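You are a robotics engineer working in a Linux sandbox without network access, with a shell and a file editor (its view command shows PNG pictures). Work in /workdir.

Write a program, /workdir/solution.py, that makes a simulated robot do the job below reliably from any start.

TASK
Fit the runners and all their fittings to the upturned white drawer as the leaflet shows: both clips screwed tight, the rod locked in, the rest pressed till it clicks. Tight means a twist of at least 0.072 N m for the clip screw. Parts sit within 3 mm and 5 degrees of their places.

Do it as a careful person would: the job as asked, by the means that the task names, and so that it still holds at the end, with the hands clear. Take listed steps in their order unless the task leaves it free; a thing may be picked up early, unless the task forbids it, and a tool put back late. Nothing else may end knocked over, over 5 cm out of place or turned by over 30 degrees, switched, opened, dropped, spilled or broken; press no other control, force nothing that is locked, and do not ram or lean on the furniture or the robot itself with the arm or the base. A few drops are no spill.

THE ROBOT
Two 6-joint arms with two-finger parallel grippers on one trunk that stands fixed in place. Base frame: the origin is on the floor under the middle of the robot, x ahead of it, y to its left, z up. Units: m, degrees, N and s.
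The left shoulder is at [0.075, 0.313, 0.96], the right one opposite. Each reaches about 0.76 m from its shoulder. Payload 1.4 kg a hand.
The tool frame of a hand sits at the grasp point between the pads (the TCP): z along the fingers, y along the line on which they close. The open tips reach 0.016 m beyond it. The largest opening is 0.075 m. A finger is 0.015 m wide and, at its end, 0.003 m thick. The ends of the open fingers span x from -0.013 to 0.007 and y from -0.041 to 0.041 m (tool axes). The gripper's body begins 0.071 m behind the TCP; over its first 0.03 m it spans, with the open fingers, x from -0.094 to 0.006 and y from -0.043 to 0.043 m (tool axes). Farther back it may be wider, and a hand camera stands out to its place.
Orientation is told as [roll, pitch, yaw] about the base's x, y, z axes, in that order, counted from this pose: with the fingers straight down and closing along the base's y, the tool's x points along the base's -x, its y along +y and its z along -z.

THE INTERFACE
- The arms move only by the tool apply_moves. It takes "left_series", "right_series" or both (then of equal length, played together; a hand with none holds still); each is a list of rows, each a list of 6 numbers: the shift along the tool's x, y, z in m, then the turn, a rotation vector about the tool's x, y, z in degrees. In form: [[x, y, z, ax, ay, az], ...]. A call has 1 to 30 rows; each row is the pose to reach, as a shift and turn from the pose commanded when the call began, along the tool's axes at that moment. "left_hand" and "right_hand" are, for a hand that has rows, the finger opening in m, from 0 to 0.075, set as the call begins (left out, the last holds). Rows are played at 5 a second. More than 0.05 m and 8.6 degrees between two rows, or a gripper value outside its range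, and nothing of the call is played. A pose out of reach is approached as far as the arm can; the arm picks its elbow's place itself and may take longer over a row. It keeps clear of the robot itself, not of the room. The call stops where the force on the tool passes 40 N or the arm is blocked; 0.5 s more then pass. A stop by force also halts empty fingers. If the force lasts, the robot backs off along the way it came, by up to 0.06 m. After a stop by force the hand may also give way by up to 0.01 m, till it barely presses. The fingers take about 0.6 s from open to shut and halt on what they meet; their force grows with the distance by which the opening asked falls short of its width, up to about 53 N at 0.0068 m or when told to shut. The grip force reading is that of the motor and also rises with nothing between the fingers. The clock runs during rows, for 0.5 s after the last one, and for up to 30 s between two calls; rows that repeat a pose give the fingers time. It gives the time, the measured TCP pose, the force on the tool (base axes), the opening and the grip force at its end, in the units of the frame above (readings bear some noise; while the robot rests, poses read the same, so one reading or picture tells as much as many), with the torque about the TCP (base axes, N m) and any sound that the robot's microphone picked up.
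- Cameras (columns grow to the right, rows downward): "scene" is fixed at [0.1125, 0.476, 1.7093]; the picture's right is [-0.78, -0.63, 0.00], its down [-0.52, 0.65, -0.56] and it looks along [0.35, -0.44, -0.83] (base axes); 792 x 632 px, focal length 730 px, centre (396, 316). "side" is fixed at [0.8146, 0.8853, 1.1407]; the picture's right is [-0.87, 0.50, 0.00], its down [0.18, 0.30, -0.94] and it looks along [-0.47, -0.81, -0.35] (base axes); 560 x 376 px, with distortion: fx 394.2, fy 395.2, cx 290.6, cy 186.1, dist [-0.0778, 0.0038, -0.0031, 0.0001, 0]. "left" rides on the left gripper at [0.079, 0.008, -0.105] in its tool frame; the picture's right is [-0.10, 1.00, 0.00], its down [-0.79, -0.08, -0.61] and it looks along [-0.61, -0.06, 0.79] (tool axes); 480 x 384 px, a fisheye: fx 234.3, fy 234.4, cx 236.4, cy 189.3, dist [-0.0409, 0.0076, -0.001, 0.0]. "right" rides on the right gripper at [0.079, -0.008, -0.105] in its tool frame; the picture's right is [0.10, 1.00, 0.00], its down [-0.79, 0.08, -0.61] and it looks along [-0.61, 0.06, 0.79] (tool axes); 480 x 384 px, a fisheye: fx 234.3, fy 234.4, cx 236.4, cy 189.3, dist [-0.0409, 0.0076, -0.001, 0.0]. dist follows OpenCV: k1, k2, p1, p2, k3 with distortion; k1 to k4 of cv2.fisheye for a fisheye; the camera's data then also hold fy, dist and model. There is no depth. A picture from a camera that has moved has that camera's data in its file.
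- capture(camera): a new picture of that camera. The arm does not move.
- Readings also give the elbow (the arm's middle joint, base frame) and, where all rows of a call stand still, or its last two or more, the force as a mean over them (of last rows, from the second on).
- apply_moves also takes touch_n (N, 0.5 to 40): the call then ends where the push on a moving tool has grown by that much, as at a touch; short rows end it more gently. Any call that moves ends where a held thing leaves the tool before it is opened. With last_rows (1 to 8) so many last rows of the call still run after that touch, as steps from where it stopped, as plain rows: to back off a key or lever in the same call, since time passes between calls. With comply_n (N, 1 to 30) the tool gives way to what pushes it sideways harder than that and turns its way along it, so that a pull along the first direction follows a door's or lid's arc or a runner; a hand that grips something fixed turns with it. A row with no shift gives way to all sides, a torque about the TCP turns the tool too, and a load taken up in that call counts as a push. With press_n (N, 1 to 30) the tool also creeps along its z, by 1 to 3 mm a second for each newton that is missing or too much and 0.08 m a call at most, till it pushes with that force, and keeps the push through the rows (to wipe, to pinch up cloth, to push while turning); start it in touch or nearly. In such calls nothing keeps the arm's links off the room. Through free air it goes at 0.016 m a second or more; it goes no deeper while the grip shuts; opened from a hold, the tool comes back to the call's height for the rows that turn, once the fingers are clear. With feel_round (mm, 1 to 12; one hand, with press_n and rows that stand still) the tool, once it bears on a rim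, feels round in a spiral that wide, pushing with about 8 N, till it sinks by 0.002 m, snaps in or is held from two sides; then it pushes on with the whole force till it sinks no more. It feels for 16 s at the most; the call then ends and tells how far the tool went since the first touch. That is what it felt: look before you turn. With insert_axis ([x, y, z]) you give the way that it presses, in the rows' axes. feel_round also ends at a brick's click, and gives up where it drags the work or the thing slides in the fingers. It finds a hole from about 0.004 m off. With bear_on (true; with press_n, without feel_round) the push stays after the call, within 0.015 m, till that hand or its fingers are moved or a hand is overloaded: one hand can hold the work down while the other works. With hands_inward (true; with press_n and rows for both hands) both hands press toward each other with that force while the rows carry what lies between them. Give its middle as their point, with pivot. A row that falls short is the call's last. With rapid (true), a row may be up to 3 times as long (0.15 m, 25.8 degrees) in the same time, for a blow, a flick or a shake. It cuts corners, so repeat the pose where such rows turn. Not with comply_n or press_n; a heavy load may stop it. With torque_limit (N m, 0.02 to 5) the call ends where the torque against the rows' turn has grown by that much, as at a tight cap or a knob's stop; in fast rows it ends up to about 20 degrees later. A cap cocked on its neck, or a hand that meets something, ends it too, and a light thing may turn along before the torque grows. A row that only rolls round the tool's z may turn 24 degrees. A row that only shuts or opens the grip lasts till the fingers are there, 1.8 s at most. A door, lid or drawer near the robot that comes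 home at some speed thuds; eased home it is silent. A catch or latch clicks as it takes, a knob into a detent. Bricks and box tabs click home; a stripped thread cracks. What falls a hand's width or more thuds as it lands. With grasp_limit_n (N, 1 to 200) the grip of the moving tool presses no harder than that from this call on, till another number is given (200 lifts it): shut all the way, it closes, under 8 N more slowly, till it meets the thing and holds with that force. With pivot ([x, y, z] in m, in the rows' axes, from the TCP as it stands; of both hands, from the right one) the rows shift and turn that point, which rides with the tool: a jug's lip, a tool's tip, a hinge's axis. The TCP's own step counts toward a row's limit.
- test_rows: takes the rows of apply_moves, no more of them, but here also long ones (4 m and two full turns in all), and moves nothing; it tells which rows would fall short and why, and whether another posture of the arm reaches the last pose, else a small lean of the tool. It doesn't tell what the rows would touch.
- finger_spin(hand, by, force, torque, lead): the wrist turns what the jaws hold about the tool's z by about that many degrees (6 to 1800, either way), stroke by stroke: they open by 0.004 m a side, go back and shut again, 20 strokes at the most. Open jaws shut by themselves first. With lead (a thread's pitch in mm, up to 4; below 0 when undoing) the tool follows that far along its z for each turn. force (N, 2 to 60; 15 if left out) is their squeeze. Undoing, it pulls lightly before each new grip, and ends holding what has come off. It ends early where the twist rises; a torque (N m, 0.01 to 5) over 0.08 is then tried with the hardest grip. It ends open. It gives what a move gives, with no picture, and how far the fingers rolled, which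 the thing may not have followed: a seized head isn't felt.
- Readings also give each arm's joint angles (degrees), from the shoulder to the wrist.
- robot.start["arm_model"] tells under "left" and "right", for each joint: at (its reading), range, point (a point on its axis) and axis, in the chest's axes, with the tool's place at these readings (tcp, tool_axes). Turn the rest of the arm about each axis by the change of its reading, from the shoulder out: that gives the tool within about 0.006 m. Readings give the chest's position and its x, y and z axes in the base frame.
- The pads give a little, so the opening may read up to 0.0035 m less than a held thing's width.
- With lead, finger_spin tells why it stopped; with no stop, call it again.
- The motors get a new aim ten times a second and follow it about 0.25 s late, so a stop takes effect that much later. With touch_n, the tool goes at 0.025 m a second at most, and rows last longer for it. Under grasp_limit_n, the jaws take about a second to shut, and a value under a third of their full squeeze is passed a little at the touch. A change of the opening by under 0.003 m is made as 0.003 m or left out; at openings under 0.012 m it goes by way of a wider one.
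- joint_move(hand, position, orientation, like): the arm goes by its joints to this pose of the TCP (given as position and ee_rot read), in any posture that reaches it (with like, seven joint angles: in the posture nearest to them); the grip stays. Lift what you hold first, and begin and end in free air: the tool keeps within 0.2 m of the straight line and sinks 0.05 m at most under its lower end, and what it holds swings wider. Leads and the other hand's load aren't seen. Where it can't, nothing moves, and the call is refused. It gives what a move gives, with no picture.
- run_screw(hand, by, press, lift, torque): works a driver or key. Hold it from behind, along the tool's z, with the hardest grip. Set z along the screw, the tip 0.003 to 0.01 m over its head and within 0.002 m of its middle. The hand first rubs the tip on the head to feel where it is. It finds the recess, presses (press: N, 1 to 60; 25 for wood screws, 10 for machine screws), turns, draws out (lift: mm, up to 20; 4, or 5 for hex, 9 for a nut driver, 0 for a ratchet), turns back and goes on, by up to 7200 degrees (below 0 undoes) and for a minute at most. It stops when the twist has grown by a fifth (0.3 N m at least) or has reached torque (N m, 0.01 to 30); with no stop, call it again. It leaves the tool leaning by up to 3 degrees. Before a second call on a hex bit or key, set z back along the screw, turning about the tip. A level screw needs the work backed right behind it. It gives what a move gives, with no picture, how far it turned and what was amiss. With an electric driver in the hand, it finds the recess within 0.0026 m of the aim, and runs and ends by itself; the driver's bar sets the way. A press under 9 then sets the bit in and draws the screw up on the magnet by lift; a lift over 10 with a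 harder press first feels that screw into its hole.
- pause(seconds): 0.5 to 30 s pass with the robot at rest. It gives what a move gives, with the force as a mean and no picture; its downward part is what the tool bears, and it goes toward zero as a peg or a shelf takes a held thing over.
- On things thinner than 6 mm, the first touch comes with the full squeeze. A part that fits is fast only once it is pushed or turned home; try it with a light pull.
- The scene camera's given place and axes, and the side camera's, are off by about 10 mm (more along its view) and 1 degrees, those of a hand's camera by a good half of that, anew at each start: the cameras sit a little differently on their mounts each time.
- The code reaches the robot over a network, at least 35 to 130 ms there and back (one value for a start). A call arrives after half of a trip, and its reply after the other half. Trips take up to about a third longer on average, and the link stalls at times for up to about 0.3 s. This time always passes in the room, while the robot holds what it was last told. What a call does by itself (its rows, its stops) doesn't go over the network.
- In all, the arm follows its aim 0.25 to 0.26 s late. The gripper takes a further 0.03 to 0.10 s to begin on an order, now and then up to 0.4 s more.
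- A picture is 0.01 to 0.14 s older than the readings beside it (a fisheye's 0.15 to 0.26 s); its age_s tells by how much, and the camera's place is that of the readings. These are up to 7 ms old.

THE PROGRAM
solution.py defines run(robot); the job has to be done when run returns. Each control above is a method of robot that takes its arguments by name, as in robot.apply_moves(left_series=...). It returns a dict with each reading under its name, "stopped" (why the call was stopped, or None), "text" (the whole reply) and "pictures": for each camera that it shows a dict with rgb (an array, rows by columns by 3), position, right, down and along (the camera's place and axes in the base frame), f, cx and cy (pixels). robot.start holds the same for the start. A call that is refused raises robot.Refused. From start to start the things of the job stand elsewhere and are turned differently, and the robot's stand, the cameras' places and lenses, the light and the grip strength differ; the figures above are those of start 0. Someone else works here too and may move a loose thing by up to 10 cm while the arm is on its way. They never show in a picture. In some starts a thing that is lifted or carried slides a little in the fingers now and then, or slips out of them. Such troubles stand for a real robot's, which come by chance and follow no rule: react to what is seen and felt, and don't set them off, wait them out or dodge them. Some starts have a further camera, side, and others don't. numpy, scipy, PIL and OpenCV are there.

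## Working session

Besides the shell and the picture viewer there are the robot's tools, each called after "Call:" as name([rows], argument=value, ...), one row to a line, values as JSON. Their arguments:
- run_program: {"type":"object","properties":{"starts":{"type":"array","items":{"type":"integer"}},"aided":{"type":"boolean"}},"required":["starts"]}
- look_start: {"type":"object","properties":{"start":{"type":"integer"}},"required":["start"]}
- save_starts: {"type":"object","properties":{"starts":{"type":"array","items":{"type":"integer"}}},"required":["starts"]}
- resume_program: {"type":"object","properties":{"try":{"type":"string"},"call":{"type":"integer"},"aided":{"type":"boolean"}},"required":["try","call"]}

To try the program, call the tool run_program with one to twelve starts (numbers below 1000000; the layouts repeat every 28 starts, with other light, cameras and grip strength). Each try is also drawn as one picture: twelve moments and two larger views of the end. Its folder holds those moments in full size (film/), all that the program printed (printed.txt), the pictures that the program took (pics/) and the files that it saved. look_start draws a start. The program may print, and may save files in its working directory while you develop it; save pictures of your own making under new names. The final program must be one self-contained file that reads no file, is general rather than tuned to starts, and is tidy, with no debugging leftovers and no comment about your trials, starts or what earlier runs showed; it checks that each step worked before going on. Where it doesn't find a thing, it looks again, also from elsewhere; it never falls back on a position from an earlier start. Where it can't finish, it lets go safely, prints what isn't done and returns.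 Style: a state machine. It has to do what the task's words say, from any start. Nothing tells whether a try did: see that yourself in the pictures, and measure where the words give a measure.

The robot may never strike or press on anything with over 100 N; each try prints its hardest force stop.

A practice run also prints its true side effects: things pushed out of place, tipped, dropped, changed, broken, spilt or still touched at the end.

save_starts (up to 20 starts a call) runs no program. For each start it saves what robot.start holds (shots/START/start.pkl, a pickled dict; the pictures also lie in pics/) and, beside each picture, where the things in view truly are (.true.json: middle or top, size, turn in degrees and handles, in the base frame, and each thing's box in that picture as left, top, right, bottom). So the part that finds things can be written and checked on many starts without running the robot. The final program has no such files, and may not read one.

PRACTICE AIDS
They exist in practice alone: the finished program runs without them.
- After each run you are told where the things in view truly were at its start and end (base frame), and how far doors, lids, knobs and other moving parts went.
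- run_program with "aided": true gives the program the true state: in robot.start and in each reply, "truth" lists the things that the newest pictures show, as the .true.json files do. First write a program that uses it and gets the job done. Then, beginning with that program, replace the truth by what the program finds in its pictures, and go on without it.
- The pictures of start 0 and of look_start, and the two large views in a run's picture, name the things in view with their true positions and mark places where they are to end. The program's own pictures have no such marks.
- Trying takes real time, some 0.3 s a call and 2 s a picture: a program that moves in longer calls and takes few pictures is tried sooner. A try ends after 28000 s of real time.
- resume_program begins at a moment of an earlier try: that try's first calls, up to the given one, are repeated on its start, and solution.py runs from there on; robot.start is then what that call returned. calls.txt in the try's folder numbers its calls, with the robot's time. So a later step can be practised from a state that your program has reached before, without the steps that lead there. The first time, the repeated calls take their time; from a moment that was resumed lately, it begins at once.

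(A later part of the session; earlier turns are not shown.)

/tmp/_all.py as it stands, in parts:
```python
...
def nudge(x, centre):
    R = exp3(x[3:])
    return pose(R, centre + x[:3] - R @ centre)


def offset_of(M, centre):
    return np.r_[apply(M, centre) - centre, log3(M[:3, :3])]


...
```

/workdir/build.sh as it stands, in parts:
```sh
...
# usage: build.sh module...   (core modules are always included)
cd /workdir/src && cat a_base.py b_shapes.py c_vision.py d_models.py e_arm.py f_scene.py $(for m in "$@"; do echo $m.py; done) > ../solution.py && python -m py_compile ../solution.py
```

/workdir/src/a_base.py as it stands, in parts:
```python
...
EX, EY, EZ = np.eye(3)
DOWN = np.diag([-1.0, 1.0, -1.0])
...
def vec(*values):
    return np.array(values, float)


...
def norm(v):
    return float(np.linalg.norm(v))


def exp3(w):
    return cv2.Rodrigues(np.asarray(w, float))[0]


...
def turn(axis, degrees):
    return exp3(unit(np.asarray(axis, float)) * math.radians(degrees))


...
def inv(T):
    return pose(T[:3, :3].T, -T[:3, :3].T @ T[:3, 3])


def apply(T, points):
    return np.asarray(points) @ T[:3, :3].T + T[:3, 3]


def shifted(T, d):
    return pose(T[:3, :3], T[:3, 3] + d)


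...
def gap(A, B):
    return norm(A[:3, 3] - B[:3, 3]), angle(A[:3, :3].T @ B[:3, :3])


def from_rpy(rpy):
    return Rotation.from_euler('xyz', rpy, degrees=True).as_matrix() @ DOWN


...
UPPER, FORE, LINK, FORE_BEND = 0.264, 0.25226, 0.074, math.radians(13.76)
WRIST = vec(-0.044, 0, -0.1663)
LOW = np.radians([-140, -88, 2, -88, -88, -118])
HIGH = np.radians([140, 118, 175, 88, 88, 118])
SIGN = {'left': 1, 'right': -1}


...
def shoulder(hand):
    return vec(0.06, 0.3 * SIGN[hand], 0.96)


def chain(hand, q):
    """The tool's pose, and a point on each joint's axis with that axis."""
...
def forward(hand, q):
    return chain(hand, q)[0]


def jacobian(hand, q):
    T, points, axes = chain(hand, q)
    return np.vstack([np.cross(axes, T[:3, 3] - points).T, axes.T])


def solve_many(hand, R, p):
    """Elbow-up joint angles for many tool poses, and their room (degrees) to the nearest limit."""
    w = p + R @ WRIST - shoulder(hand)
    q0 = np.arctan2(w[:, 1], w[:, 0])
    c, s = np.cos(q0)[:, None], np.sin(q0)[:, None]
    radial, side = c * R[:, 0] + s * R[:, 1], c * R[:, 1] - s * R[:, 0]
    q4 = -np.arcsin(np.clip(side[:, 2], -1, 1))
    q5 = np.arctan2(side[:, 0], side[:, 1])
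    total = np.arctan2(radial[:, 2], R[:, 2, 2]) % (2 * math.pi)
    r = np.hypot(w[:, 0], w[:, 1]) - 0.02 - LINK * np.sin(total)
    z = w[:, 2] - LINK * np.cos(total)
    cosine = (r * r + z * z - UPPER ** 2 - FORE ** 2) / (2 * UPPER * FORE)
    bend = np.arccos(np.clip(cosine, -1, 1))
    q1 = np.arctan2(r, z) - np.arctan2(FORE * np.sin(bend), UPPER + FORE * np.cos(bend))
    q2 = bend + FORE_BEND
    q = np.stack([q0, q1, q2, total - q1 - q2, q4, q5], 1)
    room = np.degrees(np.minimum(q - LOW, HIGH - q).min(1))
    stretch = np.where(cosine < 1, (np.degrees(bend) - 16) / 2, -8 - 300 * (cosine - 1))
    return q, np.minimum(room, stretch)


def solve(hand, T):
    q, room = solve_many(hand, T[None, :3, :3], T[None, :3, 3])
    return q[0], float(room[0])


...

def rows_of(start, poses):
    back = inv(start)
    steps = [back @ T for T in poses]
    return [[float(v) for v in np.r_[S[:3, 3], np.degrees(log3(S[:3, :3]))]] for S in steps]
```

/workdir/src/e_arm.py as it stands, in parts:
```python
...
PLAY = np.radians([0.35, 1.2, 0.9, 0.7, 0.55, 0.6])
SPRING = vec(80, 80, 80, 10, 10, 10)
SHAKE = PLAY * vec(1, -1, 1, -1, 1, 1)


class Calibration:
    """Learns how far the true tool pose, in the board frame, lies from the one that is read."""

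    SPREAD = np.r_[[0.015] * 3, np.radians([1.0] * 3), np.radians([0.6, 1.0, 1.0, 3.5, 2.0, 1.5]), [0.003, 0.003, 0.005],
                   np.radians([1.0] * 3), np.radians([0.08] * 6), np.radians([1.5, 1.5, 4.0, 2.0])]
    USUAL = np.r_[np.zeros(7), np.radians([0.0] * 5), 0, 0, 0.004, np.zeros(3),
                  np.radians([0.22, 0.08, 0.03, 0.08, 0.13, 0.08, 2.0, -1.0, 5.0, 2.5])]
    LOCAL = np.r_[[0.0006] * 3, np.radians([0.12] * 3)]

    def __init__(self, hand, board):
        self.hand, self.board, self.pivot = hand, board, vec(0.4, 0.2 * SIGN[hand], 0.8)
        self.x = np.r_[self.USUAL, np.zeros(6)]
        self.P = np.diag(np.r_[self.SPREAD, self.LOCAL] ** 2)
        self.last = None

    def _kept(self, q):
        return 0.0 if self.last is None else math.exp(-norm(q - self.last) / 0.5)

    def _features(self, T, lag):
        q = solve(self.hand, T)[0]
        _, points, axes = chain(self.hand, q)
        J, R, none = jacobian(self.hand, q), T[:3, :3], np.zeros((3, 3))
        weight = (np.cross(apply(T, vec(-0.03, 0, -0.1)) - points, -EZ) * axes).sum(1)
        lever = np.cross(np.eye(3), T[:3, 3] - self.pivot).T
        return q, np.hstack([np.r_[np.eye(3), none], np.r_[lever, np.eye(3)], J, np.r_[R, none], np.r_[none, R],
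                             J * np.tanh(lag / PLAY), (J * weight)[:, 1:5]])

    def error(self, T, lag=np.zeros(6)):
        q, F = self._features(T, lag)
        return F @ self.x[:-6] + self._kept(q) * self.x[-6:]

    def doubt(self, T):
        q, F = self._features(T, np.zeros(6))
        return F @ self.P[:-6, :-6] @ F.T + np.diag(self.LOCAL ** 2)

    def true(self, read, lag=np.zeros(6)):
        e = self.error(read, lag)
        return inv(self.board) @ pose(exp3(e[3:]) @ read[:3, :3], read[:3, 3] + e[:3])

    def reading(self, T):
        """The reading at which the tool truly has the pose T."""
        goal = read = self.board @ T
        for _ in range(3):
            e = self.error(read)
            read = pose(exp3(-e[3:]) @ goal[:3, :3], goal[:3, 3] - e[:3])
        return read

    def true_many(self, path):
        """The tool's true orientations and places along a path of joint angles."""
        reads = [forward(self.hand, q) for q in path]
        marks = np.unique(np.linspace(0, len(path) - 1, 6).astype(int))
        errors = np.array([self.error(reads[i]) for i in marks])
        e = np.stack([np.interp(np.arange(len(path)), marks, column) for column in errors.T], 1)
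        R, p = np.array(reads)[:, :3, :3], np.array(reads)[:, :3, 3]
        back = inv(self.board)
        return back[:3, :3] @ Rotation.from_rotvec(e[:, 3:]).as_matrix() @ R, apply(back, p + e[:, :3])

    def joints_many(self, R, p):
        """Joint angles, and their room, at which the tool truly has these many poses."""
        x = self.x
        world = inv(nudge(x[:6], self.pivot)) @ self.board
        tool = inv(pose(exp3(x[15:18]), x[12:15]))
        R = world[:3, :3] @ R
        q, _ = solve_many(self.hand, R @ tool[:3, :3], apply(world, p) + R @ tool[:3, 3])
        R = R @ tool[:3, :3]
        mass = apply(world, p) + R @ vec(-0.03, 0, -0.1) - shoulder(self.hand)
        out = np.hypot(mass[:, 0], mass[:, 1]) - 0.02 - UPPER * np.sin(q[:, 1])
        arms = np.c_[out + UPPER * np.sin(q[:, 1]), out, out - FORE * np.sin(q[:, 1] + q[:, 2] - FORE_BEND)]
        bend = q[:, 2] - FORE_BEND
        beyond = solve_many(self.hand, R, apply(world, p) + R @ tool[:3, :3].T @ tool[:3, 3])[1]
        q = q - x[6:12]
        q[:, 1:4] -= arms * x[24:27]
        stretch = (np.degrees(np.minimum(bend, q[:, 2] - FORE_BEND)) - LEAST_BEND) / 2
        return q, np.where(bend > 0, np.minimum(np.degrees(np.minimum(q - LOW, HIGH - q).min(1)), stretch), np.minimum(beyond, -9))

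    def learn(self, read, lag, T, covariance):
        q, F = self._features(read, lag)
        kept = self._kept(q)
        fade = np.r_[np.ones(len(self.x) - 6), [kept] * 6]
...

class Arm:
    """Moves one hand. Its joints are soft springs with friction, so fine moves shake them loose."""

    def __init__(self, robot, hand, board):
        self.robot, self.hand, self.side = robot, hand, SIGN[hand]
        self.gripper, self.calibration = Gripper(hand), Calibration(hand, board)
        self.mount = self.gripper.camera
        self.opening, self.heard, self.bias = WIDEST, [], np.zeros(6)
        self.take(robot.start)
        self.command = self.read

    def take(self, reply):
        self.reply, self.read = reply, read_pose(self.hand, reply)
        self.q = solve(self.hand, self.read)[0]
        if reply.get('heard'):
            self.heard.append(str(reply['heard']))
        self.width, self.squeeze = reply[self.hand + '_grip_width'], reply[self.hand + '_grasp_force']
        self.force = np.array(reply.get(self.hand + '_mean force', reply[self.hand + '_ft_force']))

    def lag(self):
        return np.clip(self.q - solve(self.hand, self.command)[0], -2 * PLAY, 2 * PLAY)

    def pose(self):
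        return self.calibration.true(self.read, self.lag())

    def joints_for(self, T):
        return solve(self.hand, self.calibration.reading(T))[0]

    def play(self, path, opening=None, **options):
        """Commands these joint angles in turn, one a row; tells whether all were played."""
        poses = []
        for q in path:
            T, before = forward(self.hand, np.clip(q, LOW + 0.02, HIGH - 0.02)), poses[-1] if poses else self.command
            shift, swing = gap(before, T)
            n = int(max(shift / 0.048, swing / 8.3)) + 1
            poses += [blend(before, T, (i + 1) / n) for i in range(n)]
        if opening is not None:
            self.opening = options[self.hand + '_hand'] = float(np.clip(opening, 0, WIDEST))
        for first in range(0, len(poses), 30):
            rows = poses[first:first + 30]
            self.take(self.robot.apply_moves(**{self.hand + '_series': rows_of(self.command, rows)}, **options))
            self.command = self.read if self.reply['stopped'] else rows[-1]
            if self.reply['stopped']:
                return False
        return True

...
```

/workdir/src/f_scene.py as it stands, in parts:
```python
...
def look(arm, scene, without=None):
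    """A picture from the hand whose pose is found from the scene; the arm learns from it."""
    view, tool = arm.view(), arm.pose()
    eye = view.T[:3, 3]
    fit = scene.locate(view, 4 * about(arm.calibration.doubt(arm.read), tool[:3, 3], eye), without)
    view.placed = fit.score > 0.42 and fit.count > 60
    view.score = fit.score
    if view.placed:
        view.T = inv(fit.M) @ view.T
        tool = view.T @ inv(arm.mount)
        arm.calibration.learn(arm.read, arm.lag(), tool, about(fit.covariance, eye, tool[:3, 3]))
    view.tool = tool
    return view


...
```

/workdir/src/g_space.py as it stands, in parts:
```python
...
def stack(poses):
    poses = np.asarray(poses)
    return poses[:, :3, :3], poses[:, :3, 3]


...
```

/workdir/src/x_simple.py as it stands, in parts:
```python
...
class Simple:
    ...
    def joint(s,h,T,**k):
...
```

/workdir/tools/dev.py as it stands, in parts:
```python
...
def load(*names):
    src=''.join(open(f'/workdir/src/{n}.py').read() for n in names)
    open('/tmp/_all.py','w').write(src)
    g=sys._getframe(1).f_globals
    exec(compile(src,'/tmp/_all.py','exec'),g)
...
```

```bash
cd /workdir; cat src/g_space.py src/x_dev.py src/x_ins.py; cat tools/dev.py tools/loose.py tools/m.py
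```

```text
# ---------------------------------------------------------------- free space

MARGINS = (0.5, 1.5, 2.5, 4, 6, 9, 13, 18)
HEADROOM = (0.3, 0.7, 1.0, 1.2, 4, 8, 12, 17)
BALLS = (21, 35, 47)
CORNER, CELLS = vec(-0.48, -0.68), (940, 1360)
TRAVEL = 5


def hand_points():
    """Points on a hand's skin in mm, with the finger that carries each and how much extra room it wants."""
    rows = []
    profile = np.array(FINGER)[::-1]
    for z in (TIP / MM, 8, 5, 2, -1, -4, -8, -13, -18, -24, -30, -37, -45, -53, -62, -71):
        near, far, a, b, c, d = (np.interp(z, profile[:, 0], profile[:, k]) for k in range(1, 7))
        zone = int(z < -6) + int(z < -32)
        for s in np.linspace(0, 1, 2 + int((near - far) / (7, 10, 20)[zone])):
            skin = [c + s * (d - c)] + [a + s * (b - a)] * (s in (0, 1))
            rows += [[near + s * (far - near), side * y, z, side, zone] for y in skin for side in (1, -1)]
    rows += [[x, y, z, 0, 2] for x in (-94, -69, -44, -19, 6) for y in (-43, 0, 43) for z in (-71, -86, -101) if y or x in (-94, 6)]
    rows += [[-88, 0, -115, 0, 2], [10, 0, -114, 0, 3], [35, 0, -114, 0, 3], [58, 0, -114, 0, 3]]
    return np.array(sorted(rows, key=lambda row: row[4]), np.float32)


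SKIN = hand_points()
TIP_SKIN = int((SKIN[:, 4] == 0).sum())


def skin_at(R, p, opening, rows=SKIN):
    points = (rows[:, :3] * MM) @ R.transpose(0, 2, 1).astype(np.float32) + p[:, None].astype(np.float32)
    return points + rows[:, 3:4] * (R[:, :, 1] * (np.asarray(opening) / 2).reshape(-1, 1)).astype(np.float32)[:, None]


def balls_at(hand, R, p, q):
    """Centres of the balls that cover camera, motors and forearm, with the size class of each."""
    on_hand = np.array([[87, 8.5 * SIGN[hand], -115], [-44, 0, -110], [-44, 0, -140]]) * MM @ R.transpose(0, 2, 1) + p[:, None]
    wrist = p + R @ WRIST
    c, s = np.cos(q[:, 5:]), np.sin(q[:, 5:])
    across = c * R[:, :, 0] - s * R[:, :, 1]
    c, s = np.cos(q[:, 4:5]), np.sin(q[:, 4:5])
    knuckle = wrist - LINK * (s * np.cross(R[:, :, 2], across) + c * R[:, :, 2])
    on_arm = np.stack([wrist, wrist - 0.06 * across, knuckle], 1)
    return np.concatenate([on_hand, on_arm], 1), np.array([0, 1, 1, 2, 2, 2])


def paint_heights(heights, bodies):
    for body in bodies:
        for s in body.shape.solids:
            if s.flat:
                continue
            V = apply(body.T, s.V)
            low = np.clip(np.floor((V[:, :2].min(0) - CORNER) / MM), 0, CELLS).astype(int)
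            high = np.clip(np.ceil((V[:, :2].max(0) - CORNER) / MM), 0, CELLS).astype(int)
            x, y = (CORNER[k] + (np.arange(low[k], high[k]) + 0.5) * MM for k in (0, 1))
            top, bottom = np.full((len(x), len(y)), 1.0), np.full((len(x), len(y)), -1.0)
            for n, d in zip(s.N @ body.T[:3, :3].T, s.D):
                level = -(d - n @ body.T[:3, 3] + n[0] * x[:, None] + n[1] * y) / (n[2] if abs(n[2]) > 1e-5 else 1e-5)
                top, bottom = (np.minimum(top, level), bottom) if n[2] > -1e-5 else (top, np.maximum(bottom, level))
            window = heights[low[0]:high[0], low[1]:high[1]]
            np.maximum(window, np.where(top >= bottom, top * 1e4, -1000).astype(np.int16), out=window)
    return heights


def disk(radius):
    s = np.arange(-int(radius + 0.5), int(radius + 0.5) + 1)
    return (np.hypot(s[:, None], s) <= radius + 0.5).astype(np.uint8)


class Space:
    """Height maps of what stands on the table, grown by several margins."""

    def __init__(self, ground, bodies):
        self.heights = grown = paint_heights(ground.copy(), bodies)
        self.fine = np.empty((len(MARGINS), *CELLS), np.int16)
        reached = 0
        for k, (margin, headroom) in enumerate(zip(MARGINS, HEADROOM)):
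            grown, reached = cv2.dilate(grown, disk(int(margin + 0.5) - reached)), int(margin + 0.5)
            self.fine[k] = grown + int(10 * headroom)
        small = cv2.dilate(self.heights, np.ones((4, 4), np.uint8), anchor=(0, 0))[::4, ::4]
        self.coarse = np.array([np.max([cv2.dilate(small, disk(s * r / 4)) + int(10 * r * math.sqrt(1 - max(s - 0.2, 0) ** 2))
                                        for s in (0.3, 0.55, 0.8, 1.0)], 0) for r in BALLS])

    @staticmethod
    def cells(points, size=1):
        i, j = (np.clip(((points[..., k] - CORNER[k]) * (1000 / size)).astype(np.int32), 0, CELLS[k] // size - 1) for k in (0, 1))
        return i * (CELLS[1] // size) + j

    def height(self, points, level=None):
        return (self.heights if level is None else self.fine[level]).ravel()[self.cells(np.asarray(points))] * 1e-4

    def levels(self, points, zones, most):
        """For each set of points, how many of the margins it keeps: 0 means that it strikes something."""
        cells, z = self.cells(points) + zones * self.heights.size, points[..., 2] * 1e4
        kept, alive = np.zeros(len(points), int), np.arange(len(points))
        for level in range(most):
            at = np.minimum(cells[alive] + level * self.heights.size, cells[alive] % self.heights.size + self.fine[1:].size)
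            alive = alive[(z[alive] > self.fine.ravel()[at]).all(1)]
            kept[alive] += 1
        return kept

    def clearance(self, hand, R, p, q, opening, most=4, spare=0.0):
        """The number of margins that the hand keeps at each of these poses."""
        opening = np.broadcast_to(opening, len(p))
        centres, sizes = balls_at(hand, R, p, q)
        over = centres[..., 2] - self.coarse.ravel()[self.cells(centres, 4) + sizes * self.coarse[0].size] * 1e-4
        kept = np.where(over.min(1) > spare, most, 0)
        for rows in (SKIN[:TIP_SKIN], SKIN[TIP_SKIN:]):
            alive = np.flatnonzero(kept)
            for i in np.array_split(alive, 1 + len(alive) // 2000):
                kept[i] = np.minimum(kept[i], self.levels(skin_at(R[i], p[i], opening[i], rows), rows[:, 4].astype(np.int32), most))
        return kept

    def sight(self, eyes, point):
        """Whether the point can be seen from each of these places."""
        s = np.r_[np.arange(0.004, 0.04, 0.004), np.arange(0.04, 0.2, 0.01)]
        ways = (eyes - point) / np.linalg.norm(eyes - point, axis=1, keepdims=True)
        line = point + ways[:, None] * s[:, None]
        return (line[..., 2] > self.height(line)).all(1)


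def stack(poses):
    poses = np.asarray(poses)
    return poses[:, :3, :3], poses[:, :3, 3]


def route(arm, space, goal, load=None):
    """Joint angles to pass on the way to the joint angles goal, clear of everything; load is points in the tool frame."""
    hand, start = arm.hand, arm.q

    def raised(q, height, back):
        T = forward(hand, q)
        inward = unit((shoulder(hand) - T[:3, 3]) * vec(1, 1, 0))
        return np.clip(solve(hand, shifted(T, height * EZ + back * inward))[0], LOW + 0.06, HIGH - 0.06)

    def kept(stops):
        path = np.vstack([np.linspace(a, b, 2 + int(np.abs(b - a).max() / 0.03)) for a, b in zip(stops, stops[1:])])
        R, p = arm.calibration.true_many(path)
        levels = space.clearance(hand, R, p, path, arm.opening, TRAVEL + 1, 0.006)
        if load is not None:
            levels = np.minimum(levels, space.levels(load @ R.transpose(0, 2, 1) + p[:, None], 0, TRAVEL + 1))
        ends = [np.linalg.norm(p - p[k], axis=1) + 0.15 * np.abs(path - path[k]).max(1) for k in (0, -1)]
        wanted = np.minimum(np.minimum(levels[0] + ends[0] // 0.02, levels[-1] + ends[1] // 0.02), TRAVEL + 1)
        return float(np.sum(np.maximum(wanted - levels, 0) ** 2 * (1 + 3 * (levels < 2))))

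    plans = [[start, goal]]
    low = [forward(hand, q)[2, 3] - TABLE_HEIGHT for q in (start, goal)]
    for top in (0.06, 0.1, 0.14, 0.18, 0.22, 0.27):
        for back in (0.0, 0.05, -0.06):
            lifts = [[raised(q, h, back * (h > 0.03)) for h in sorted({min(top - z, 0.03), top - z}) if h > 0]
                     for q, z in zip((start, goal), low)]
            plans.append([start] + lifts[0] + lifts[1][::-1] + [goal])
    for top in (0.2, 0.27):
        lifts = [raised(q, max(top - z, 0), 0) for q, z in zip((start, goal), low)]
        plans.append([start, lifts[0], arm.rest, lifts[1], goal])
    faults = []
    for plan in plans:
        faults.append(kept(plan))
        if faults[-1] == 0:
            break
    return plans[int(np.argmin(faults))][1:], min(faults)


def attitudes(leans, step):
    """Tool orientations: every lean in every direction, with every roll."""
    turns = [turn(EZ, a) @ turn(EY, -lean) @ turn(EZ, roll - a) @ DOWN for lean in leans
             for a in np.arange(0, 360, 360 / max(1, round(360 * math.sin(math.radians(lean)) / step)))
             for roll in np.arange(-180, 180, step)]
    return np.array(turns)


VIEW_ATTITUDES = attitudes((0, 15, 30, 45, 60), 20)
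VIEW_RAYS = np.array([[0, -0.15, 1], [0, -0.5, 1], [0.45, -0.25, 1], [-0.45, -0.25, 1], [0, 0.1, 1]])


def viewpoint(arm, space, point, distance, others=(), steep=1.0):
    """Joint angles from which the hand's camera sees the point well, and from another side than the others did."""
    rays = VIEW_RAYS / np.linalg.norm(VIEW_RAYS, axis=1, keepdims=True)
    spots = np.vstack([apply(arm.mount, rays * distance * s) for s in (1, 1.25, 1.6, 2.1)])
    R = np.repeat(VIEW_ATTITUDES, len(spots), 0)
    p = point - (VIEW_ATTITUDES @ spots.T).transpose(0, 2, 1).reshape(-1, 3)
    q, room = arm.calibration.joints_many(R, p)
    eyes = p + R @ arm.mount[:3, 3]
    far = np.linalg.norm(eyes - point, axis=1)
    ways = (eyes - point) / far[:, None]
    cost = 3 * np.log(far / distance) + steep * 3 * (1 - ways[:, 2]) + 0.5 * np.abs(q - arm.q).max(1) \
        + np.tile([0, 0.2, 0.3, 0.3, 0.3], len(p) // len(rays))
    for eye in others:
        cost += 4 * np.exp(-(np.degrees(np.arccos(np.clip(ways @ unit(eye - point), -1, 1))) / 32) ** 2)
    order = np.flatnonzero(room > 4)
    order = order[np.argsort(cost[order])][:1500]
    if not len(order):
        return None
    free = space.clearance(arm.hand, R[order], p[order], q[order], WIDEST, TRAVEL + 2, 0.012) > TRAVEL + 1
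    hidden = sum(~space.sight(eyes[order], point + d * EZ) for d in (0.0, 0.006, 0.014))
    total = cost[order] + hidden + 100 * ~free
    return q[order[total.argmin()]] if total.min() < 50 else None

import pickle,os
np.set_printoptions(precision=2,suppress=True,linewidth=200)
LOG=open('log.txt','w',buffering=1)
def log(*a): print(*a,file=LOG)
NAMES={'clip':'locking clip','screw':'clip screw','wheel':'height wheel','lever':'release lever','runner':'runner','damper':'soft close damper','buffer':'end buffer','bearing':'rod bearing','rod':'pinion rod','lock':'rod lock'}
def true_board(robot):
    t=[t for t in robot.start['truth'] if t['name']=='right runner'][0]['centre']
    return pose(None,(t[0],t[1]+0.212,0.72))
class Spy:
    def __init__(s,robot): s.r=robot;s.start=robot.start;s.Refused=robot.Refused;s.n=0;s.truth=robot.start.get('truth');s.t=0
    def __getattr__(s,name):
        def call(**k):
            r=getattr(s.r,name)(**k);s.n+=1;s.t=r.get('t',s.t)
            if r.get('truth'): s.truth=r['truth']
            extra={a:b for a,b in r.items() if a not in('text','pictures','truth','t','taken','stops so far') and not a.startswith(('left_','right_','chest')) and 'joints allow' not in a and b}
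            if extra: log(f'   #{s.n} t={s.t:.0f}',name,extra)
            return r
        return call
def told(robot,board,part,near):
    L=[t for t in robot.truth if NAMES[part.kind.name] in t['name']]
    if not L: return None
    t=min(L,key=lambda t:norm(t['centre']-board[:3,3]-near))
    return ((t['centre']-board[:3,3])*1e3).round(0),t['yaw'],t['tilt'],((np.array(t['foot_top_z'])-.72)*1e3).round(0)
def off(A,B): return np.r_[(A-B)[:3,3]*1e3,np.degrees(log3(A[:3,:3]@B[:3,:3].T))]

GRASP={'clip':(vec(8,0,2.5),52),'wheel':(vec(0,0,2.5),22),'lever':(vec(1,0,2.5),14),'runner':(vec(-5,0,15),26),'damper':(vec(-6,0,5),16),'buffer':(vec(0,0,3),16),'bearing':(vec(0,0,4),22),'lock':(vec(0,0,2),22),'screw':(vec(0,0,-0.5),9)}
def run(robot):
    robot=Spy(robot);board=true_board(robot);scene=Scene();mode=int(os.getcwd().split('start')[1])//28
    arms={h:Arm(robot,h,board) for h in SIGN}
    for k,h in(('lock','left'),('wheel','right'),('buffer','right'),('lock','right')): scene.part(k,h).state='lost'
    for h,a in arms.items():
        a.find_mount(robot.start['pictures'][h]);a.glide([solve(h,pose(DOWN,[0.25,0.45*a.side,0.95]))[0]])
    h='left';a=arms[h];up=lambda T,d:shifted(T,vec(0,0,d));high=lambda T:up(T,0.175-T[2,3])
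    for x,y,yaw in((-0.03,0.3,0),(-0.03,0.1,30),(-0.06,0.1,-40)):
        a.glide([a.joints_for(pose(turn(EY,-12)@turn(EZ,yaw)@DOWN,(x,y,0.19)))]);T=a.pose();v=look(a,scene);log('cal',round(v.score,2),off(v.tool,T))
    aim=[vec(0,0,0),vec(1.2,0,0),vec(0,1.2,0),vec(-1.5,-1.5,0),vec(0,0,0),vec(0,0,0)][mode]*MM
    for kind in [('clip','wheel','lever'),('runner','damper','buffer','bearing')][mode%2] if mode<4 else ('clip','screw'):
        p=scene.part(kind,h)
        tip,width=GRASP[kind];R=turn(EY,-12 if kind!='screw' else 0)@DOWN
        G=pose(R,tip*MM-TIP*R[:,2]);log('==',kind,robot.t)
        T=p.T@G
        a.glide([a.joints_for(high(a.pose())),a.joints_for(high(T)),a.joints_for(up(T,0.035))],opening=width*MM+0.018)
        a.settle(up(T,0.022));v=look(a,scene);log('hover',round(v.score,2),off(v.tool,up(T,0.022)))
        a.play(a.shaken([a.joints_for(up(T,d))-a.bias for d in(0.015,0.008,0.002)],1.1,1.1))
        for k in range(3):
            a.settle(T);e=off(a.pose(),T);log('at',e)
            if abs(e[:3]).max()<0.9: break
        a.hold(5,opening=0);v=look(a,scene);log('shut',round(v.score,2),off(v.tool,T),a.width,a.squeeze)
        held=inv(v.tool)@p.T;p.state='held';D=p.kind.depth
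        T0=v.tool;a.play(a.shaken([a.joints_for(up(T0,d)) for d in(0.004,0.008,0.013,0.02)],1.2,1));a.glide([a.joints_for(high(T0))])
        v=look(a,scene);b=p.body(v.tool@held);F=Fit([v],[b],scene.landmarks()+scene.surroundings(),b.centre(),stiffness(0.0005,1))
        log('lifted',round(v.score,2),round(F.score,2),off(F.M@b.T,b.T),told(robot,board,p,b.centre()),b.centre()*1e3)
        if F.score>0.4: held=inv(v.tool)@F.M@b.T
        goal=lambda d,x=0*aim:shifted(up(p.seat,d),x)@inv(held)
        def state(tag,see=True):
            if see: v=look(a,scene);log(tag,round(v.score,2),off(v.tool@held,p.seat),'F',a.force,told(robot,board,p,p.seat[:3,3]))
            else: log(tag,'kin',off(a.pose()@held,p.seat),'F',a.force)
        a.glide([a.joints_for(high(goal(0))),a.joints_for(goal(D+0.012))]);a.settle(goal(D+0.006));state('over')
        push=lambda d,f,x=0*aim:a.pushing(goal(d,x),-f*EZ,p.seat[:3,3]+x)
        height=lambda:(a.pose()@held)[2,3]-p.seat[2,3]
        for k in range(8):
            x=aim if k<2 else 0*aim
            a.settle(goal(D+0.0025,x));state(' aim',False)
            a.play(a.shaken([push(D+0.001,0,x),push(D,0.5,x),push(D-0.001,1.5,x),push(D-0.001,2.5,x),push(D-0.002,2.5,x)],1.15,1.15)+[push(D-0.002,2.5,x)]*1);state(' peck',True)
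            if height()<D-0.0015: break
        if kind=='screw':
            a.play(a.shaken([push(d,2) for d in np.linspace(D-0.002,0.006,8)],1.2,1.1)+[push(0.006,2)]*2);state('in')
            if mode==4:
                for k in range(3):
                    r=robot.finger_spin(hand=h,by=1080,lead=0.7,torque=0.1,force=20);log(r['text'][:600]);a.take(r);a.command=a.read;state('spun')
            else:
                at=p.seat[:3,3];z=height()
                spin=lambda ang,z:pose(turn(EZ,ang)@DOWN,at+vec(0,0,z+0.0005+TIP))
                ang=0
                for k in range(22):
                    S=np.linspace(ang,-70,8)[1:]
                    a.play([a.pushing(spin(s,z),-2*EZ,at) for s in S]+[a.pushing(spin(-70,z),-2*EZ,at)]);log('turned',off(a.pose(),spin(-70,z)),a.width,a.reply['left_moment'])
                    a.hold(2,opening=0.02);ang=70
                    a.glide([a.joints_for(spin(s,z+0.006)) for s in(-70,-35,0,35,70)],rest=0);a.settle(spin(70,z+0.005))
                    v=look(a,scene);b=p.body(up(p.seat,z));F=Fit([v],[b],scene.landmarks()+scene.surroundings(),b.centre(),stiffness((0.0003,0.0003,0.002),1))
                    if F.score>0.3: z=(F.M@b.T)[2,3]-at[2]
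                    log('screw',round(F.score,2),off(F.M@b.T,p.seat),told(robot,board,p,at))
                    a.settle(spin(70,z));a.hold(5,opening=0,grasp_limit_n=20);log('grip',off(a.pose(),spin(70,z)),a.width,a.squeeze)
        else:
            f0=2.5;n=len(a.heard)
            for f in(4,7,11,16,22,28):
                d=max(height(),0)
                a.play(a.shaken([push(d,x) for x in np.linspace(f0,f,4)],1.2,1.1)+[push(d,f)]*2);f0=f;state(f'push{f}')
                if len(a.heard)>n and f>7: break
            a.glide([push(0,0)])
        a.hold(4,opening=width*MM+0.012);T=a.pose()
        a.glide([a.joints_for(up(T,0.02)),a.joints_for(up(T,0.06))]);p.T,p.state=p.seat,'home';v=look(a,scene);log('after',round(v.score,2),told(robot,board,p,p.seat[:3,3]))
import sys,json,glob,pickle,os
def load(*names):
    src=''.join(open(f'/workdir/src/{n}.py').read() for n in names)
    open('/tmp/_all.py','w').write(src)
    g=sys._getframe(1).f_globals
    exec(compile(src,'/tmp/_all.py','exec'),g)
import cv2,numpy as np
np.set_printoptions(precision=4,suppress=True,linewidth=160)
def pic(f):
    p=json.load(open(f[:-4]+'.json')); p['rgb']=cv2.imread(f)[:,:,::-1].copy(); return p
def draw(view,sets,sc=2,agree=None,crop=None,gamma=0.7):
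    im=(np.clip(view.rgb/np.percentile(view.rgb,99),0,1)**gamma*255).astype(np.uint8)[:,:,::-1]
    x0,y0=0,0
    if crop is not None:
        x0,y0,S=int(crop[0]-crop[2]//2),int(crop[1]-crop[2]//2),crop[2]
        im=cv2.copyMakeBorder(im,400,400,400,400,0)[y0+400:y0+400+S,x0+400:x0+400+S]
    im=cv2.resize(im,None,fx=sc,fy=sc,interpolation=cv2.INTER_CUBIC)
    for k,px in enumerate(sets):
        for i,p in enumerate(px):
            a=1 if agree is None else agree[k][i]
            q=((p-[x0,y0]+0.5)*sc-0.5)*16
            if abs(q).max()<1e6: cv2.circle(im,(int(q[0]),int(q[1])),12,(0,255,0) if a>0.4 else (255,0,255),-1,cv2.LINE_AA,4)
    return im
def grid(ims,cols,out='/workdir/v/a.png'):
    h=max(i.shape[0] for i in ims);w=max(i.shape[1] for i in ims)
    M=np.zeros(((len(ims)+cols-1)//cols*h,cols*w,3),np.uint8)
    for k,i in enumerate(ims): M[k//cols*h:k//cols*h+i.shape[0],k%cols*w:k%cols*w+i.shape[1]]=i
    cv2.imwrite(out,M)
def truth(s):
    return json.load(open(f'/workdir/shots/{s}/pics/000_scene.true.json'))['things']
def centre(s):
    t={x['name']:x['centre'] for x in truth(s%28)}
    r=t['right runner']
    return np.array([r[0],r[1]+0.212,0.72])
import sys;sys.path.insert(0,'/workdir/tools');from dev import *
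load('a_base','b_shapes','c_vision','d_models','e_arm','f_scene')
NAMES={'clip':'locking clip','screw':'clip screw','wheel':'height wheel','lever':'release lever','runner':'runner','damper':'soft close damper','buffer':'end buffer','bearing':'rod bearing','rod':'pinion rod','lock':'rod lock'}
def things(s):
    L=[]
    for f in glob.glob(f'/workdir/shots/{s}/pics/*.true.json'):
        for t in json.load(open(f))['things']:
            if not any(t['name']==u['name'] and norm(vec(*t['centre'])-u['centre'])<0.003 for u in L): L.append(t)
    return L
def loose(s):
    L=things(s);r=[t for t in L if t['name']=='right runner'][0]['centre'];c=vec(r[0],r[1]+0.212,0.72);out=[]
    for t in L:
        k=[k for k,n in NAMES.items() if n in t['name']]
        if not k: continue
        p=(vec(*t['centre'])-c)*1e3
        if abs(p[0])>170 or abs(p[1])>425: out.append((k[0],p,t))
    return c,out
if __name__=='__main__':
    for s in range(28):
        c,L=loose(s)
        print(s,(c[:2]*1e3).round().astype(int),' '.join(f"{k}({p[0]:.0f},{p[1]:.0f},t{t['tilt']})" for k,p,t in L))
import cv2,sys,numpy as np
# montage: out cols scale files...
out,cols,sc=sys.argv[1],int(sys.argv[2]),float(sys.argv[3])
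ims=[]
for f in sys.argv[4:]:
    crop=None
    if ':' in f: f,c=f.split(':'); crop=list(map(int,c.split(',')))
    im=cv2.imread(f)
    if crop: im=im[crop[1]:crop[3],crop[0]:crop[2]]
    im=cv2.resize(im,None,fx=sc,fy=sc,interpolation=cv2.INTER_CUBIC if sc>1 else cv2.INTER_AREA)
    cv2.putText(im,f.split('/')[-1][:-4] if 'shots' not in f else f.split('/')[1],(3,14),0,0.5,(0,255,0),1)
    ims.append(im)
h=max(i.shape[0] for i in ims);w=max(i.shape[1] for i in ims)
rows=(len(ims)+cols-1)//cols
M=np.zeros((rows*h,cols*w,3),np.uint8)
for k,i in enumerate(ims): M[k//cols*h:k//cols*h+i.shape[0],k%cols*w:k%cols*w+i.shape[1]]=i
cv2.imwrite(out,M)
```

View /workdir/start0/pics/000_scene.png

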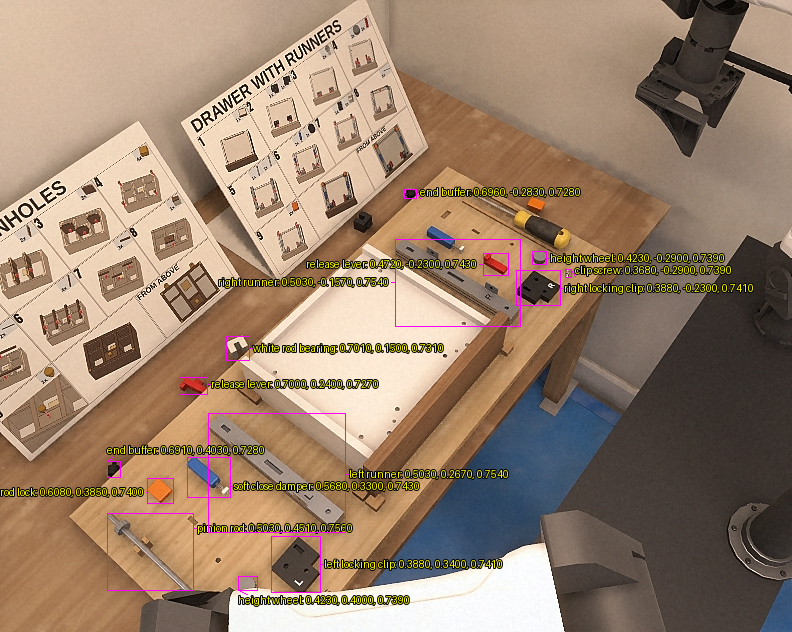

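```bash
cd /workdir; export OMP_NUM_THREADS=1; python tools/loose.py; python - <<'E'
import json
print(json.dumps(json.load(open('/workdir/shots/0/pics/000_scene.true.json'))['things'][:3]))
E
```

```text
0 [503  55] lever(197,185,t90) buffer(188,348,t91) bearing(198,95,t90) buffer(193,-338,t91)
1 [503 -65] lever(189,196,t90) wheel(50,446,t90) buffer(-187,274,t91) lever(184,-308,t90) buffer(187,-152,t91)
2 [453 -15] lever(-23,452,t90) buffer(-107,447,t91) bearing(76,451,t90) lock(198,344,t0) wheel(8,-453,t90) buffer(186,-95,t91)
3 [ 503 -115] clip(181,160,t36) wheel(-67,439,t38) buffer(189,337,t91) bearing(67,442,t113) buffer(-89,-445,t180) damper(189,-389,t90)
4 [ 353 -115] buffer(65,444,t91) bearing(191,232,t90) buffer(-146,-445,t145)
5 [453  35] wheel(216,375,t180) buffer(-79,444,t91) damper(192,298,t90) wheel(-184,-367,t42) buffer(187,-383,t91)
6 [503 -15] buffer(-136,441,t91) bearing(-190,409,t90) wheel(188,-174,t0) buffer(207,-308,t91)
7 [553 -65] wheel(-185,402,t38) bearing(195,182,t90) buffer(-186,-264,t91)
8 [553 -15] wheel(-50,442,t38) buffer(26,444,t50) lock(192,259,t25) wheel(-185,-362,t38) buffer(-129,-443,t91)
9 [353  35] lever(197,256,t167) wheel(-165,440,t38) buffer(185,290,t91) wheel(-75,-438,t60) buffer(-53,-447,t91)
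10 [453 -65] lock(43,444,t8) wheel(-188,-144,t90) buffer(-65,-445,t91)
11 [453  85] wheel(204,358,t180) buffer(-190,201,t91) bearing(-106,442,t113) lock(183,211,t51) buffer(192,-377,t180)
12 [ 503 -115] wheel(-183,246,t48) buffer(-184,435,t91) lock(189,276,t43) wheel(-145,-443,t0) buffer(-187,-362,t91)
13 [503 -65] damper(189,73,t90) bearing(-13,442,t113) lock(195,333,t0) lever(-78,-446,t90)
14 [353  85] screw(-185,330,t82) lever(189,285,t90) wheel(-183,383,t53) buffer(-47,461,t91) buffer(186,-278,t91)
15 [353 -15] wheel(-75,446,t90) runner(208,367,t90) buffer(21,-442,t91)
16 [ 403 -115] wheel(-143,443,t90) buffer(32,457,t91) wheel(216,-275,t180) buffer(-193,-359,t91)
17 [ 453 -115] buffer(-165,446,t180) lever(189,-281,t167) wheel(199,-181,t90) buffer(-187,-360,t91)
18 [503  35] wheel(-158,472,t180) buffer(189,389,t91) damper(191,306,t90) lever(196,-367,t90) wheel(10,-439,t46)
19 [453  85] buffer(-25,443,t91) bearing(-66,450,t90) lock(190,363,t0) buffer(24,-443,t91)
20 [353 -15] clip(181,-305,t34) screw(39,486,t82) lever(-39,448,t90) buffer(61,448,t91) bearing(193,192,t90)
21 [553 -65] wheel(-157,438,t59) buffer(186,193,t91) bearing(-19,449,t90) lever(-137,-440,t90) wheel(-184,-385,t90)
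22 [403 -65] wheel(35,445,t90) buffer(-187,322,t91) bearing(194,66,t90) wheel(-185,-267,t38) buffer(-187,-307,t91)
23 [503  35] lever(192,327,t90) buffer(-30,444,t91) wheel(185,-243,t38) buffer(-188,-115,t91)
24 [503  35] buffer(-75,458,t91) bearing(61,455,t90) lever(-191,-352,t90) buffer(-187,-386,t145) damper(193,-243,t90)
25 [453  35] buffer(-78,441,t91) bearing(86,452,t90) wheel(-184,-332,t44)
26 [503  35] wheel(-89,438,t47) buffer(193,312,t91) bearing(45,449,t90) wheel(-183,-371,t48) buffer(206,-279,t91)
27 [403  35] bearing(-163,445,t90) lever(-16,-441,t90) wheel(190,-220,t90) buffer(-190,-257,t91)
[{"name": "left locking clip", "centre": [0.388, 0.34, 0.741], "size": [0.052, 0.052, 0.018], "yaw": -90.0, "tilt": 0, "foot_top_z": [0.732, 0.75], "box": [271, 536, 320, 592]}, {"name": "right locking clip", "centre": [0.388, -0.23, 0.741], "size": [0.052, 0.052, 0.018], "yaw": -90.0, "tilt": 0, "foot_top_z": [0.732, 0.75], "box": [516, 270, 560, 305]}, {"name": "pinion rod", "centre": [0.503, 0.451, 0.756], "size": [0.248, 0.02, 0.02], "yaw": 0.0, "tilt": 9, "foot_top_z": [0.744, 0.767], "box": [107, 513, 193, 590]}]
```

```bash
cd /workdir; ls runs/010_start10 runs/010_start10/pics | head -40; ls runs/005_start20/pics | grep -c png; cat src/x_survey3.py; ls runs/014_start10/pics | head -8
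```

```text
runs/010_start10:
calls.txt
film
film.png
log.pkl
pics
printed.txt
solution.py

runs/010_start10/pics:
000_left.json
000_left.png
000_right.json
000_right.png
000_scene.json
000_scene.png
000_side.json
000_side.png
006_left.json
006_left.png
010_left.json
010_left.png
014_left.json
014_left.png
017_left.json
017_left.png
021_left.json
021_left.png
024_left.json
024_left.png
028_left.json
028_left.png
031_left.json
031_left.png
035_left.json
035_left.png
038_left.json
038_left.png
042_left.json
042_left.png
45
def frame(z,xhint):
    z=unit(vec(*z));x=unit(vec(*xhint)-z*(z@vec(*xhint)));return np.c_[x,np.cross(z,x),z]
def run(robot):
    S=Simple(robot)
    c=vec(0.453,-0.0655,0.72)
    for h in SIGN: S.joint(h,pose(DOWN,[0.25,0.45*SIGN[h],0.95]))
    A=pose(frame((0.6,-0.8,0),(0,0,-1)),c+vec(0.02,0.0,0.26))
    S.joint('left',shifted(A,vec(-0.05,0.1,0.04)))
    for roll in (0,45,90,115,-45,-90,-115):
        T=A@pose(turn(EZ,roll)); S.joint('left',T)
        tgt=apply(T,vec(-0.025,0,-0.035))
        for z,d in (((0.45,0.85,-0.25),0.12),((0.0,1,-0.25),0.10)):
            R=frame(z,(-1,0,0))
            B=pose(R,tgt-R@vec(0.0,0,d))
            if S.joint('right',B) is not None: S.play('right',[B]); S.cap('right')
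        S.line('right',shifted(S.cmd['right'],vec(0,-0.06,0)))
    S.cap('left')
    S.save()
000_left.json
000_left.png
000_right.json
000_right.png
000_scene.json
000_scene.png
000_side.json
000_side.png
```

```bash
cd /workdir; python - <<'E'
import re
s=open('src/a_base.py').read()
s=s.replace('''SIGN = {'left': 1, 'right': -1}
''','''LEAST_BEND = 13
SIGN = {'left': 1, 'right': -1}
''')
s=s.replace('''def jacobian(hand, q):''','''def forward_many(hand, q):
    a = np.cumsum(q[:, 1:4], 1) - [0, FORE_BEND, 0]
    out, up = 0.02 + np.sin(a) @ [UPPER, FORE, LINK], np.cos(a) @ [UPPER, FORE, LINK]
    R = (Rotation.from_euler('ZYX', np.c_[q[:, 0], a[:, 2], q[:, 4]]) * Rotation.from_rotvec(q[:, 5:] * EZ)).as_matrix()
    return R, shoulder(hand) + np.c_[out * np.cos(q[:, 0]), out * np.sin(q[:, 0]), up] - R @ WRIST


def levers(q):
    """How far the hand's weight hangs out from each joint."""
    a = np.cumsum(q[:, 1:4], 1) - [0, FORE_BEND, 0]
    c, s = np.cos(q[:, 4]), np.sin(q[:, 4])
    x, y = 0.014 * np.cos(q[:, 5]), 0.014 * np.sin(q[:, 5])
    out = np.sin(a) * [UPPER, FORE, LINK]
    out[:, 2] += np.cos(a[:, 2]) * x + np.sin(a[:, 2]) * (y * s + 0.0663 * c)
    return np.c_[0 * x, np.cumsum(out[:, ::-1], 1)[:, ::-1], (0.0663 * s - y * c) * np.cos(a[:, 2]), 0 * x]


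def room_of(q):
    """Degrees to the nearest joint limit or to the stretched elbow."""
    limits = np.degrees(np.minimum(q - LOW, HIGH - q).min(1))
    return np.minimum(limits, (np.degrees(q[:, 2] - FORE_BEND) - LEAST_BEND) / 2)


def jacobian(hand, q):''')
a=s.index('def solve_many');b=s.index('def rows_of')
s=s[:a]+'''def solve_many(hand, R, p):
    """Elbow-up joint angles for many tool poses; one that is out of reach gets a stretched elbow."""
    w = p + R @ WRIST - shoulder(hand)
    q0 = np.arctan2(w[:, 1], w[:, 0])
    c, s = np.cos(q0)[:, None], np.sin(q0)[:, None]
    radial, side = c * R[:, 0] + s * R[:, 1], c * R[:, 1] - s * R[:, 0]
    q4 = -np.arcsin(np.clip(side[:, 2], -1, 1))
    q5 = np.arctan2(side[:, 0], side[:, 1])
    total = np.arctan2(radial[:, 2], R[:, 2, 2]) % (2 * math.pi)
    r = np.hypot(w[:, 0], w[:, 1]) - 0.02 - LINK * np.sin(total)
    z = w[:, 2] - LINK * np.cos(total)
    bend = np.arccos(np.clip((r * r + z * z - UPPER ** 2 - FORE ** 2) / (2 * UPPER * FORE), -1, 1))
    q1 = np.arctan2(r, z) - np.arctan2(FORE * np.sin(bend), UPPER + FORE * np.cos(bend))
    return np.stack([q0, q1, bend + FORE_BEND, total - q1 - bend - FORE_BEND, q4, q5], 1)


def solve(hand, T):
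    return solve_many(hand, T[None, :3, :3], T[None, :3, 3])[0]


def read_pose(hand, reply):
    return pose(from_rpy(reply[hand + '_ee_rot']), reply[hand + '_position'])


'''+s[b:]
open('src/a_base.py','w').write(s)

s=open('src/e_arm.py').read()
a=s.index('class Calibration');b=s.index('class Arm')
s=s[:a]+'''class Calibration:
    """Learns the true tool pose, in the board frame, for the joint angles that are read.

    The state holds the base's pose, joint offsets, the tool's offset, backlash, sag and a local remainder.
    """

    SPREAD = np.r_[[0.025, 0.025, 0.012], np.radians([1, 1, 2]), np.radians([0.6, 1.0, 1.0, 3.5, 2.0, 1.5]), [0.003, 0.003, 0.005],
                   np.radians([1.0] * 3), np.radians([0.08] * 6), np.radians([0, 1.5, 1.5, 4.0, 2.0, 0])]
    USUAL = np.r_[np.zeros(14), 0.004, np.zeros(3), np.radians([0.22, 0.08, 0.03, 0.08, 0.13, 0.08, 0, 2.0, -1.0, 5.0, 2.5, 0])]
    LOCAL = np.r_[[0.0006] * 3, np.radians([0.12] * 3)]

    def __init__(self, hand, board):
        self.hand, self.start, self.pivot = hand, inv(board), vec(0, 0.2 * SIGN[hand], 0.1)
        self.x = np.r_[self.USUAL, np.zeros(6)]
        self.P = np.diag(np.r_[self.SPREAD, self.LOCAL] ** 2)
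        self.last, self.base = None, self.start

    def _kept(self, q):
        return 0.0 if self.last is None else math.exp(-norm(q - self.last) / 0.5)

    def _bent(self, q, lag=0.0):
        return q + self.x[6:12] + self.x[18:24] * np.tanh(lag / PLAY) + self.x[24:30] * levers(q)

    def _features(self, q, lag):
        T, none = self.true(q, lag), np.zeros((3, 3))
        J, R = np.kron(np.eye(2), self.base[:3, :3]) @ jacobian(self.hand, self._bent(q[None], lag)[0]), T[:3, :3]
        lever = np.cross(np.eye(3), T[:3, 3] - self.pivot).T
        return np.hstack([np.r_[np.eye(3), none], np.r_[lever, np.eye(3)], J, np.r_[R, none], np.r_[none, R],
                          J * np.tanh(lag / PLAY), J * levers(q[None])])

    def doubt(self, q):
        F = self._features(q, 0.0)
        return F @ self.P[:-6, :-6] @ F.T + np.diag(self.LOCAL ** 2)

    def true_many(self, q, lag=0.0):
        R, p = forward_many(self.hand, self._bent(q, lag))
        return self.base[:3, :3] @ R @ exp3(self.x[15:18]), apply(self.base, p + R @ self.x[12:15])

    def true(self, q, lag=0.0):
        (R,), (p,) = self.true_many(q[None], lag)
        return nudge(self._kept(q) * self.x[-6:], p) @ pose(R, p)

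    def joints_many(self, R, p):
        """Joint angles, and their room, at which the tool truly has these many poses."""
        back = inv(self.base)
        R = back[:3, :3] @ R @ exp3(-self.x[15:18])
        q = bent = solve_many(self.hand, R, apply(back, p) - R @ self.x[12:15])
        for _ in range(3):
            q = q + bent - self._bent(q)
        return q, np.where(bent[:, 2] > FORE_BEND + 0.05, room_of(q), -10)

    def joints(self, T):
        q = self.joints_many(T[None, :3, :3], T[None, :3, 3])[0][0]
        T = nudge(-self._kept(q) * self.x[-6:], T[:3, 3]) @ T
        return self.joints_many(T[None, :3, :3], T[None, :3, 3])[0][0]

    def learn(self, q, lag, T, covariance):
        kept = self._kept(q)
        fade = np.r_[np.ones(len(self.x) - 6), [kept] * 6]
        self.x, self.P, self.last = self.x * fade, self.P * np.outer(fade, fade), q
        self.P[-6:, -6:] += np.diag(self.LOCAL ** 2 * (1.03 - kept ** 2))
        H, expected = np.c_[self._features(q, lag), np.eye(6)], self.true(q, lag)
        miss = offset_of(T @ inv(expected), expected[:3, 3])
        if miss @ np.linalg.solve(H @ self.P @ H.T + covariance, miss) > 40:
            self.P[:2, :2] += np.outer(miss[:2], miss[:2])
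        gain = self.P @ H.T @ np.linalg.inv(H @ self.P @ H.T + covariance)
        self.x, self.P = self.x + gain @ miss, self.P - gain @ H @ self.P
        self.base = nudge(self.x[:6], self.pivot) @ self.start


'''+s[b:]
s=s.replace("solve(self.hand, self.read)[0]","solve(self.hand, self.read)").replace("solve(self.hand, self.command)[0]","solve(self.hand, self.command)")
s=s.replace("self.calibration.true(self.read, self.lag())","self.calibration.true(self.q, self.lag())")
s=s.replace("solve(self.hand, self.calibration.reading(T))[0]","self.calibration.joints(T)")
s=s.replace("np.clip(q, LOW + 0.02, HIGH - 0.02)","np.clip(q, FLOOR, HIGH - 0.02)")
s=s.replace("SHAKE = PLAY * vec(1, -1, 1, -1, 1, 1)\n","SHAKE = PLAY * vec(1, -1, 1, -1, 1, 1)\nFLOOR = LOW + vec(0.02, 0.02, 0.33, 0.02, 0.02, 0.02)\n")
s=s.replace("        self.take(robot.start)\n","        self.rest = solve(hand, pose(DOWN, (0.27, 0.42 * self.side, 0.97)))\n        self.take(robot.start)\n")
open('src/e_arm.py','w').write(s)

s=open('src/f_scene.py').read()
s=s.replace("arm.calibration.doubt(arm.read)","arm.calibration.doubt(arm.q)").replace("arm.calibration.learn(arm.read,","arm.calibration.learn(arm.q,")
open('src/f_scene.py','w').write(s)
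s=open('src/g_space.py').read()
s=s.replace("solve(hand, shifted(T, height * EZ + back * inward))[0], LOW + 0.06,","solve(hand, shifted(T, height * EZ + back * inward)), FLOOR + 0.06,")
open('src/g_space.py','w').write(s)
E
sed -i 's/f_scene.py \$/f_scene.py g_space.py $/' build.sh; cat build.sh
cat > /tmp/t.py <<'E'
import sys;sys.path.insert(0,'/workdir/tools');from dev import *
load('a_base','b_shapes','c_vision','d_models','e_arm','f_scene','g_space')
rng=np.random.default_rng(0)
c=Calibration('left',pose(turn(EZ,5),(0.45,0.02,0.72)))
c.x=c.x+rng.normal(size=36)*np.sqrt(np.diag(c.P));c.base=nudge(c.x[:6],c.pivot)@c.start
q=np.radians([10,40,80,30,20,50.]);c.last=q+0.1
T=c.true(q);print(np.degrees(c.joints(T)-q), gap(forward('left',q),pose(*[a[0] for a in forward_many('left',q[None])])))
T_,pts,ax=chain('left',q);print((np.cross(apply(T_,vec(-.03,0,-.1))-pts,-EZ)*ax).sum(1),levers(q[None]))
F=c._features(q,0.01)
for k in range(30):
    x0=c.x.copy();A=c.true(q,0.01);c.x[k]+=1e-5;c.base=nudge(c.x[:6],c.pivot)@c.start;B=c.true(q,0.01);c.x=x0;c.base=nudge(c.x[:6],c.pivot)@c.start
    print(round(norm(offset_of(B@inv(A),A[:3,3])/1e-5-F[:,k]),3),end=' ')
E
python /tmp/t.py; ls shots/0/pics; python tools/m.py v/a.png 2 1 shots/7/pics/000_left.png shots/7/pics/000_right.png shots/4/pics/000_left.png shots/4/pics/000_right.png
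```

```text
#!/bin/sh
# usage: build.sh module...   (core modules are always included)
cd /workdir/src && cat a_base.py b_shapes.py c_vision.py d_models.py e_arm.py f_scene.py g_space.py $(for m in "$@"; do echo $m.py; done) > ../solution.py && python -m py_compile ../solution.py
[-0.     -0.0001  0.0002 -0.0001 -0.0001 -0.    ] (2.482534153247273e-16, 0.0)
[ 0.      0.4741  0.3044  0.0622 -0.0109 -0.0027] [[ 0.      0.4741  0.3044  0.0622 -0.0109  0.    ]]
0.0 0.0 0.0 0.012 0.011 0.006 0.005 0.006 0.006 0.006 0.006 0.007 0.01 0.014 0.016 0.005 0.007 0.008 0.005 0.003 0.003 0.004 0.005 0.005 0.0 0.003 0.002 0.0 0.0 0.0 000_left.json
000_left.png
000_left.true.json
000_right.json
000_right.png
000_right.true.json
000_scene.json
000_scene.png
000_scene.true.json
000_side.json
000_side.png
000_side.true.json
```

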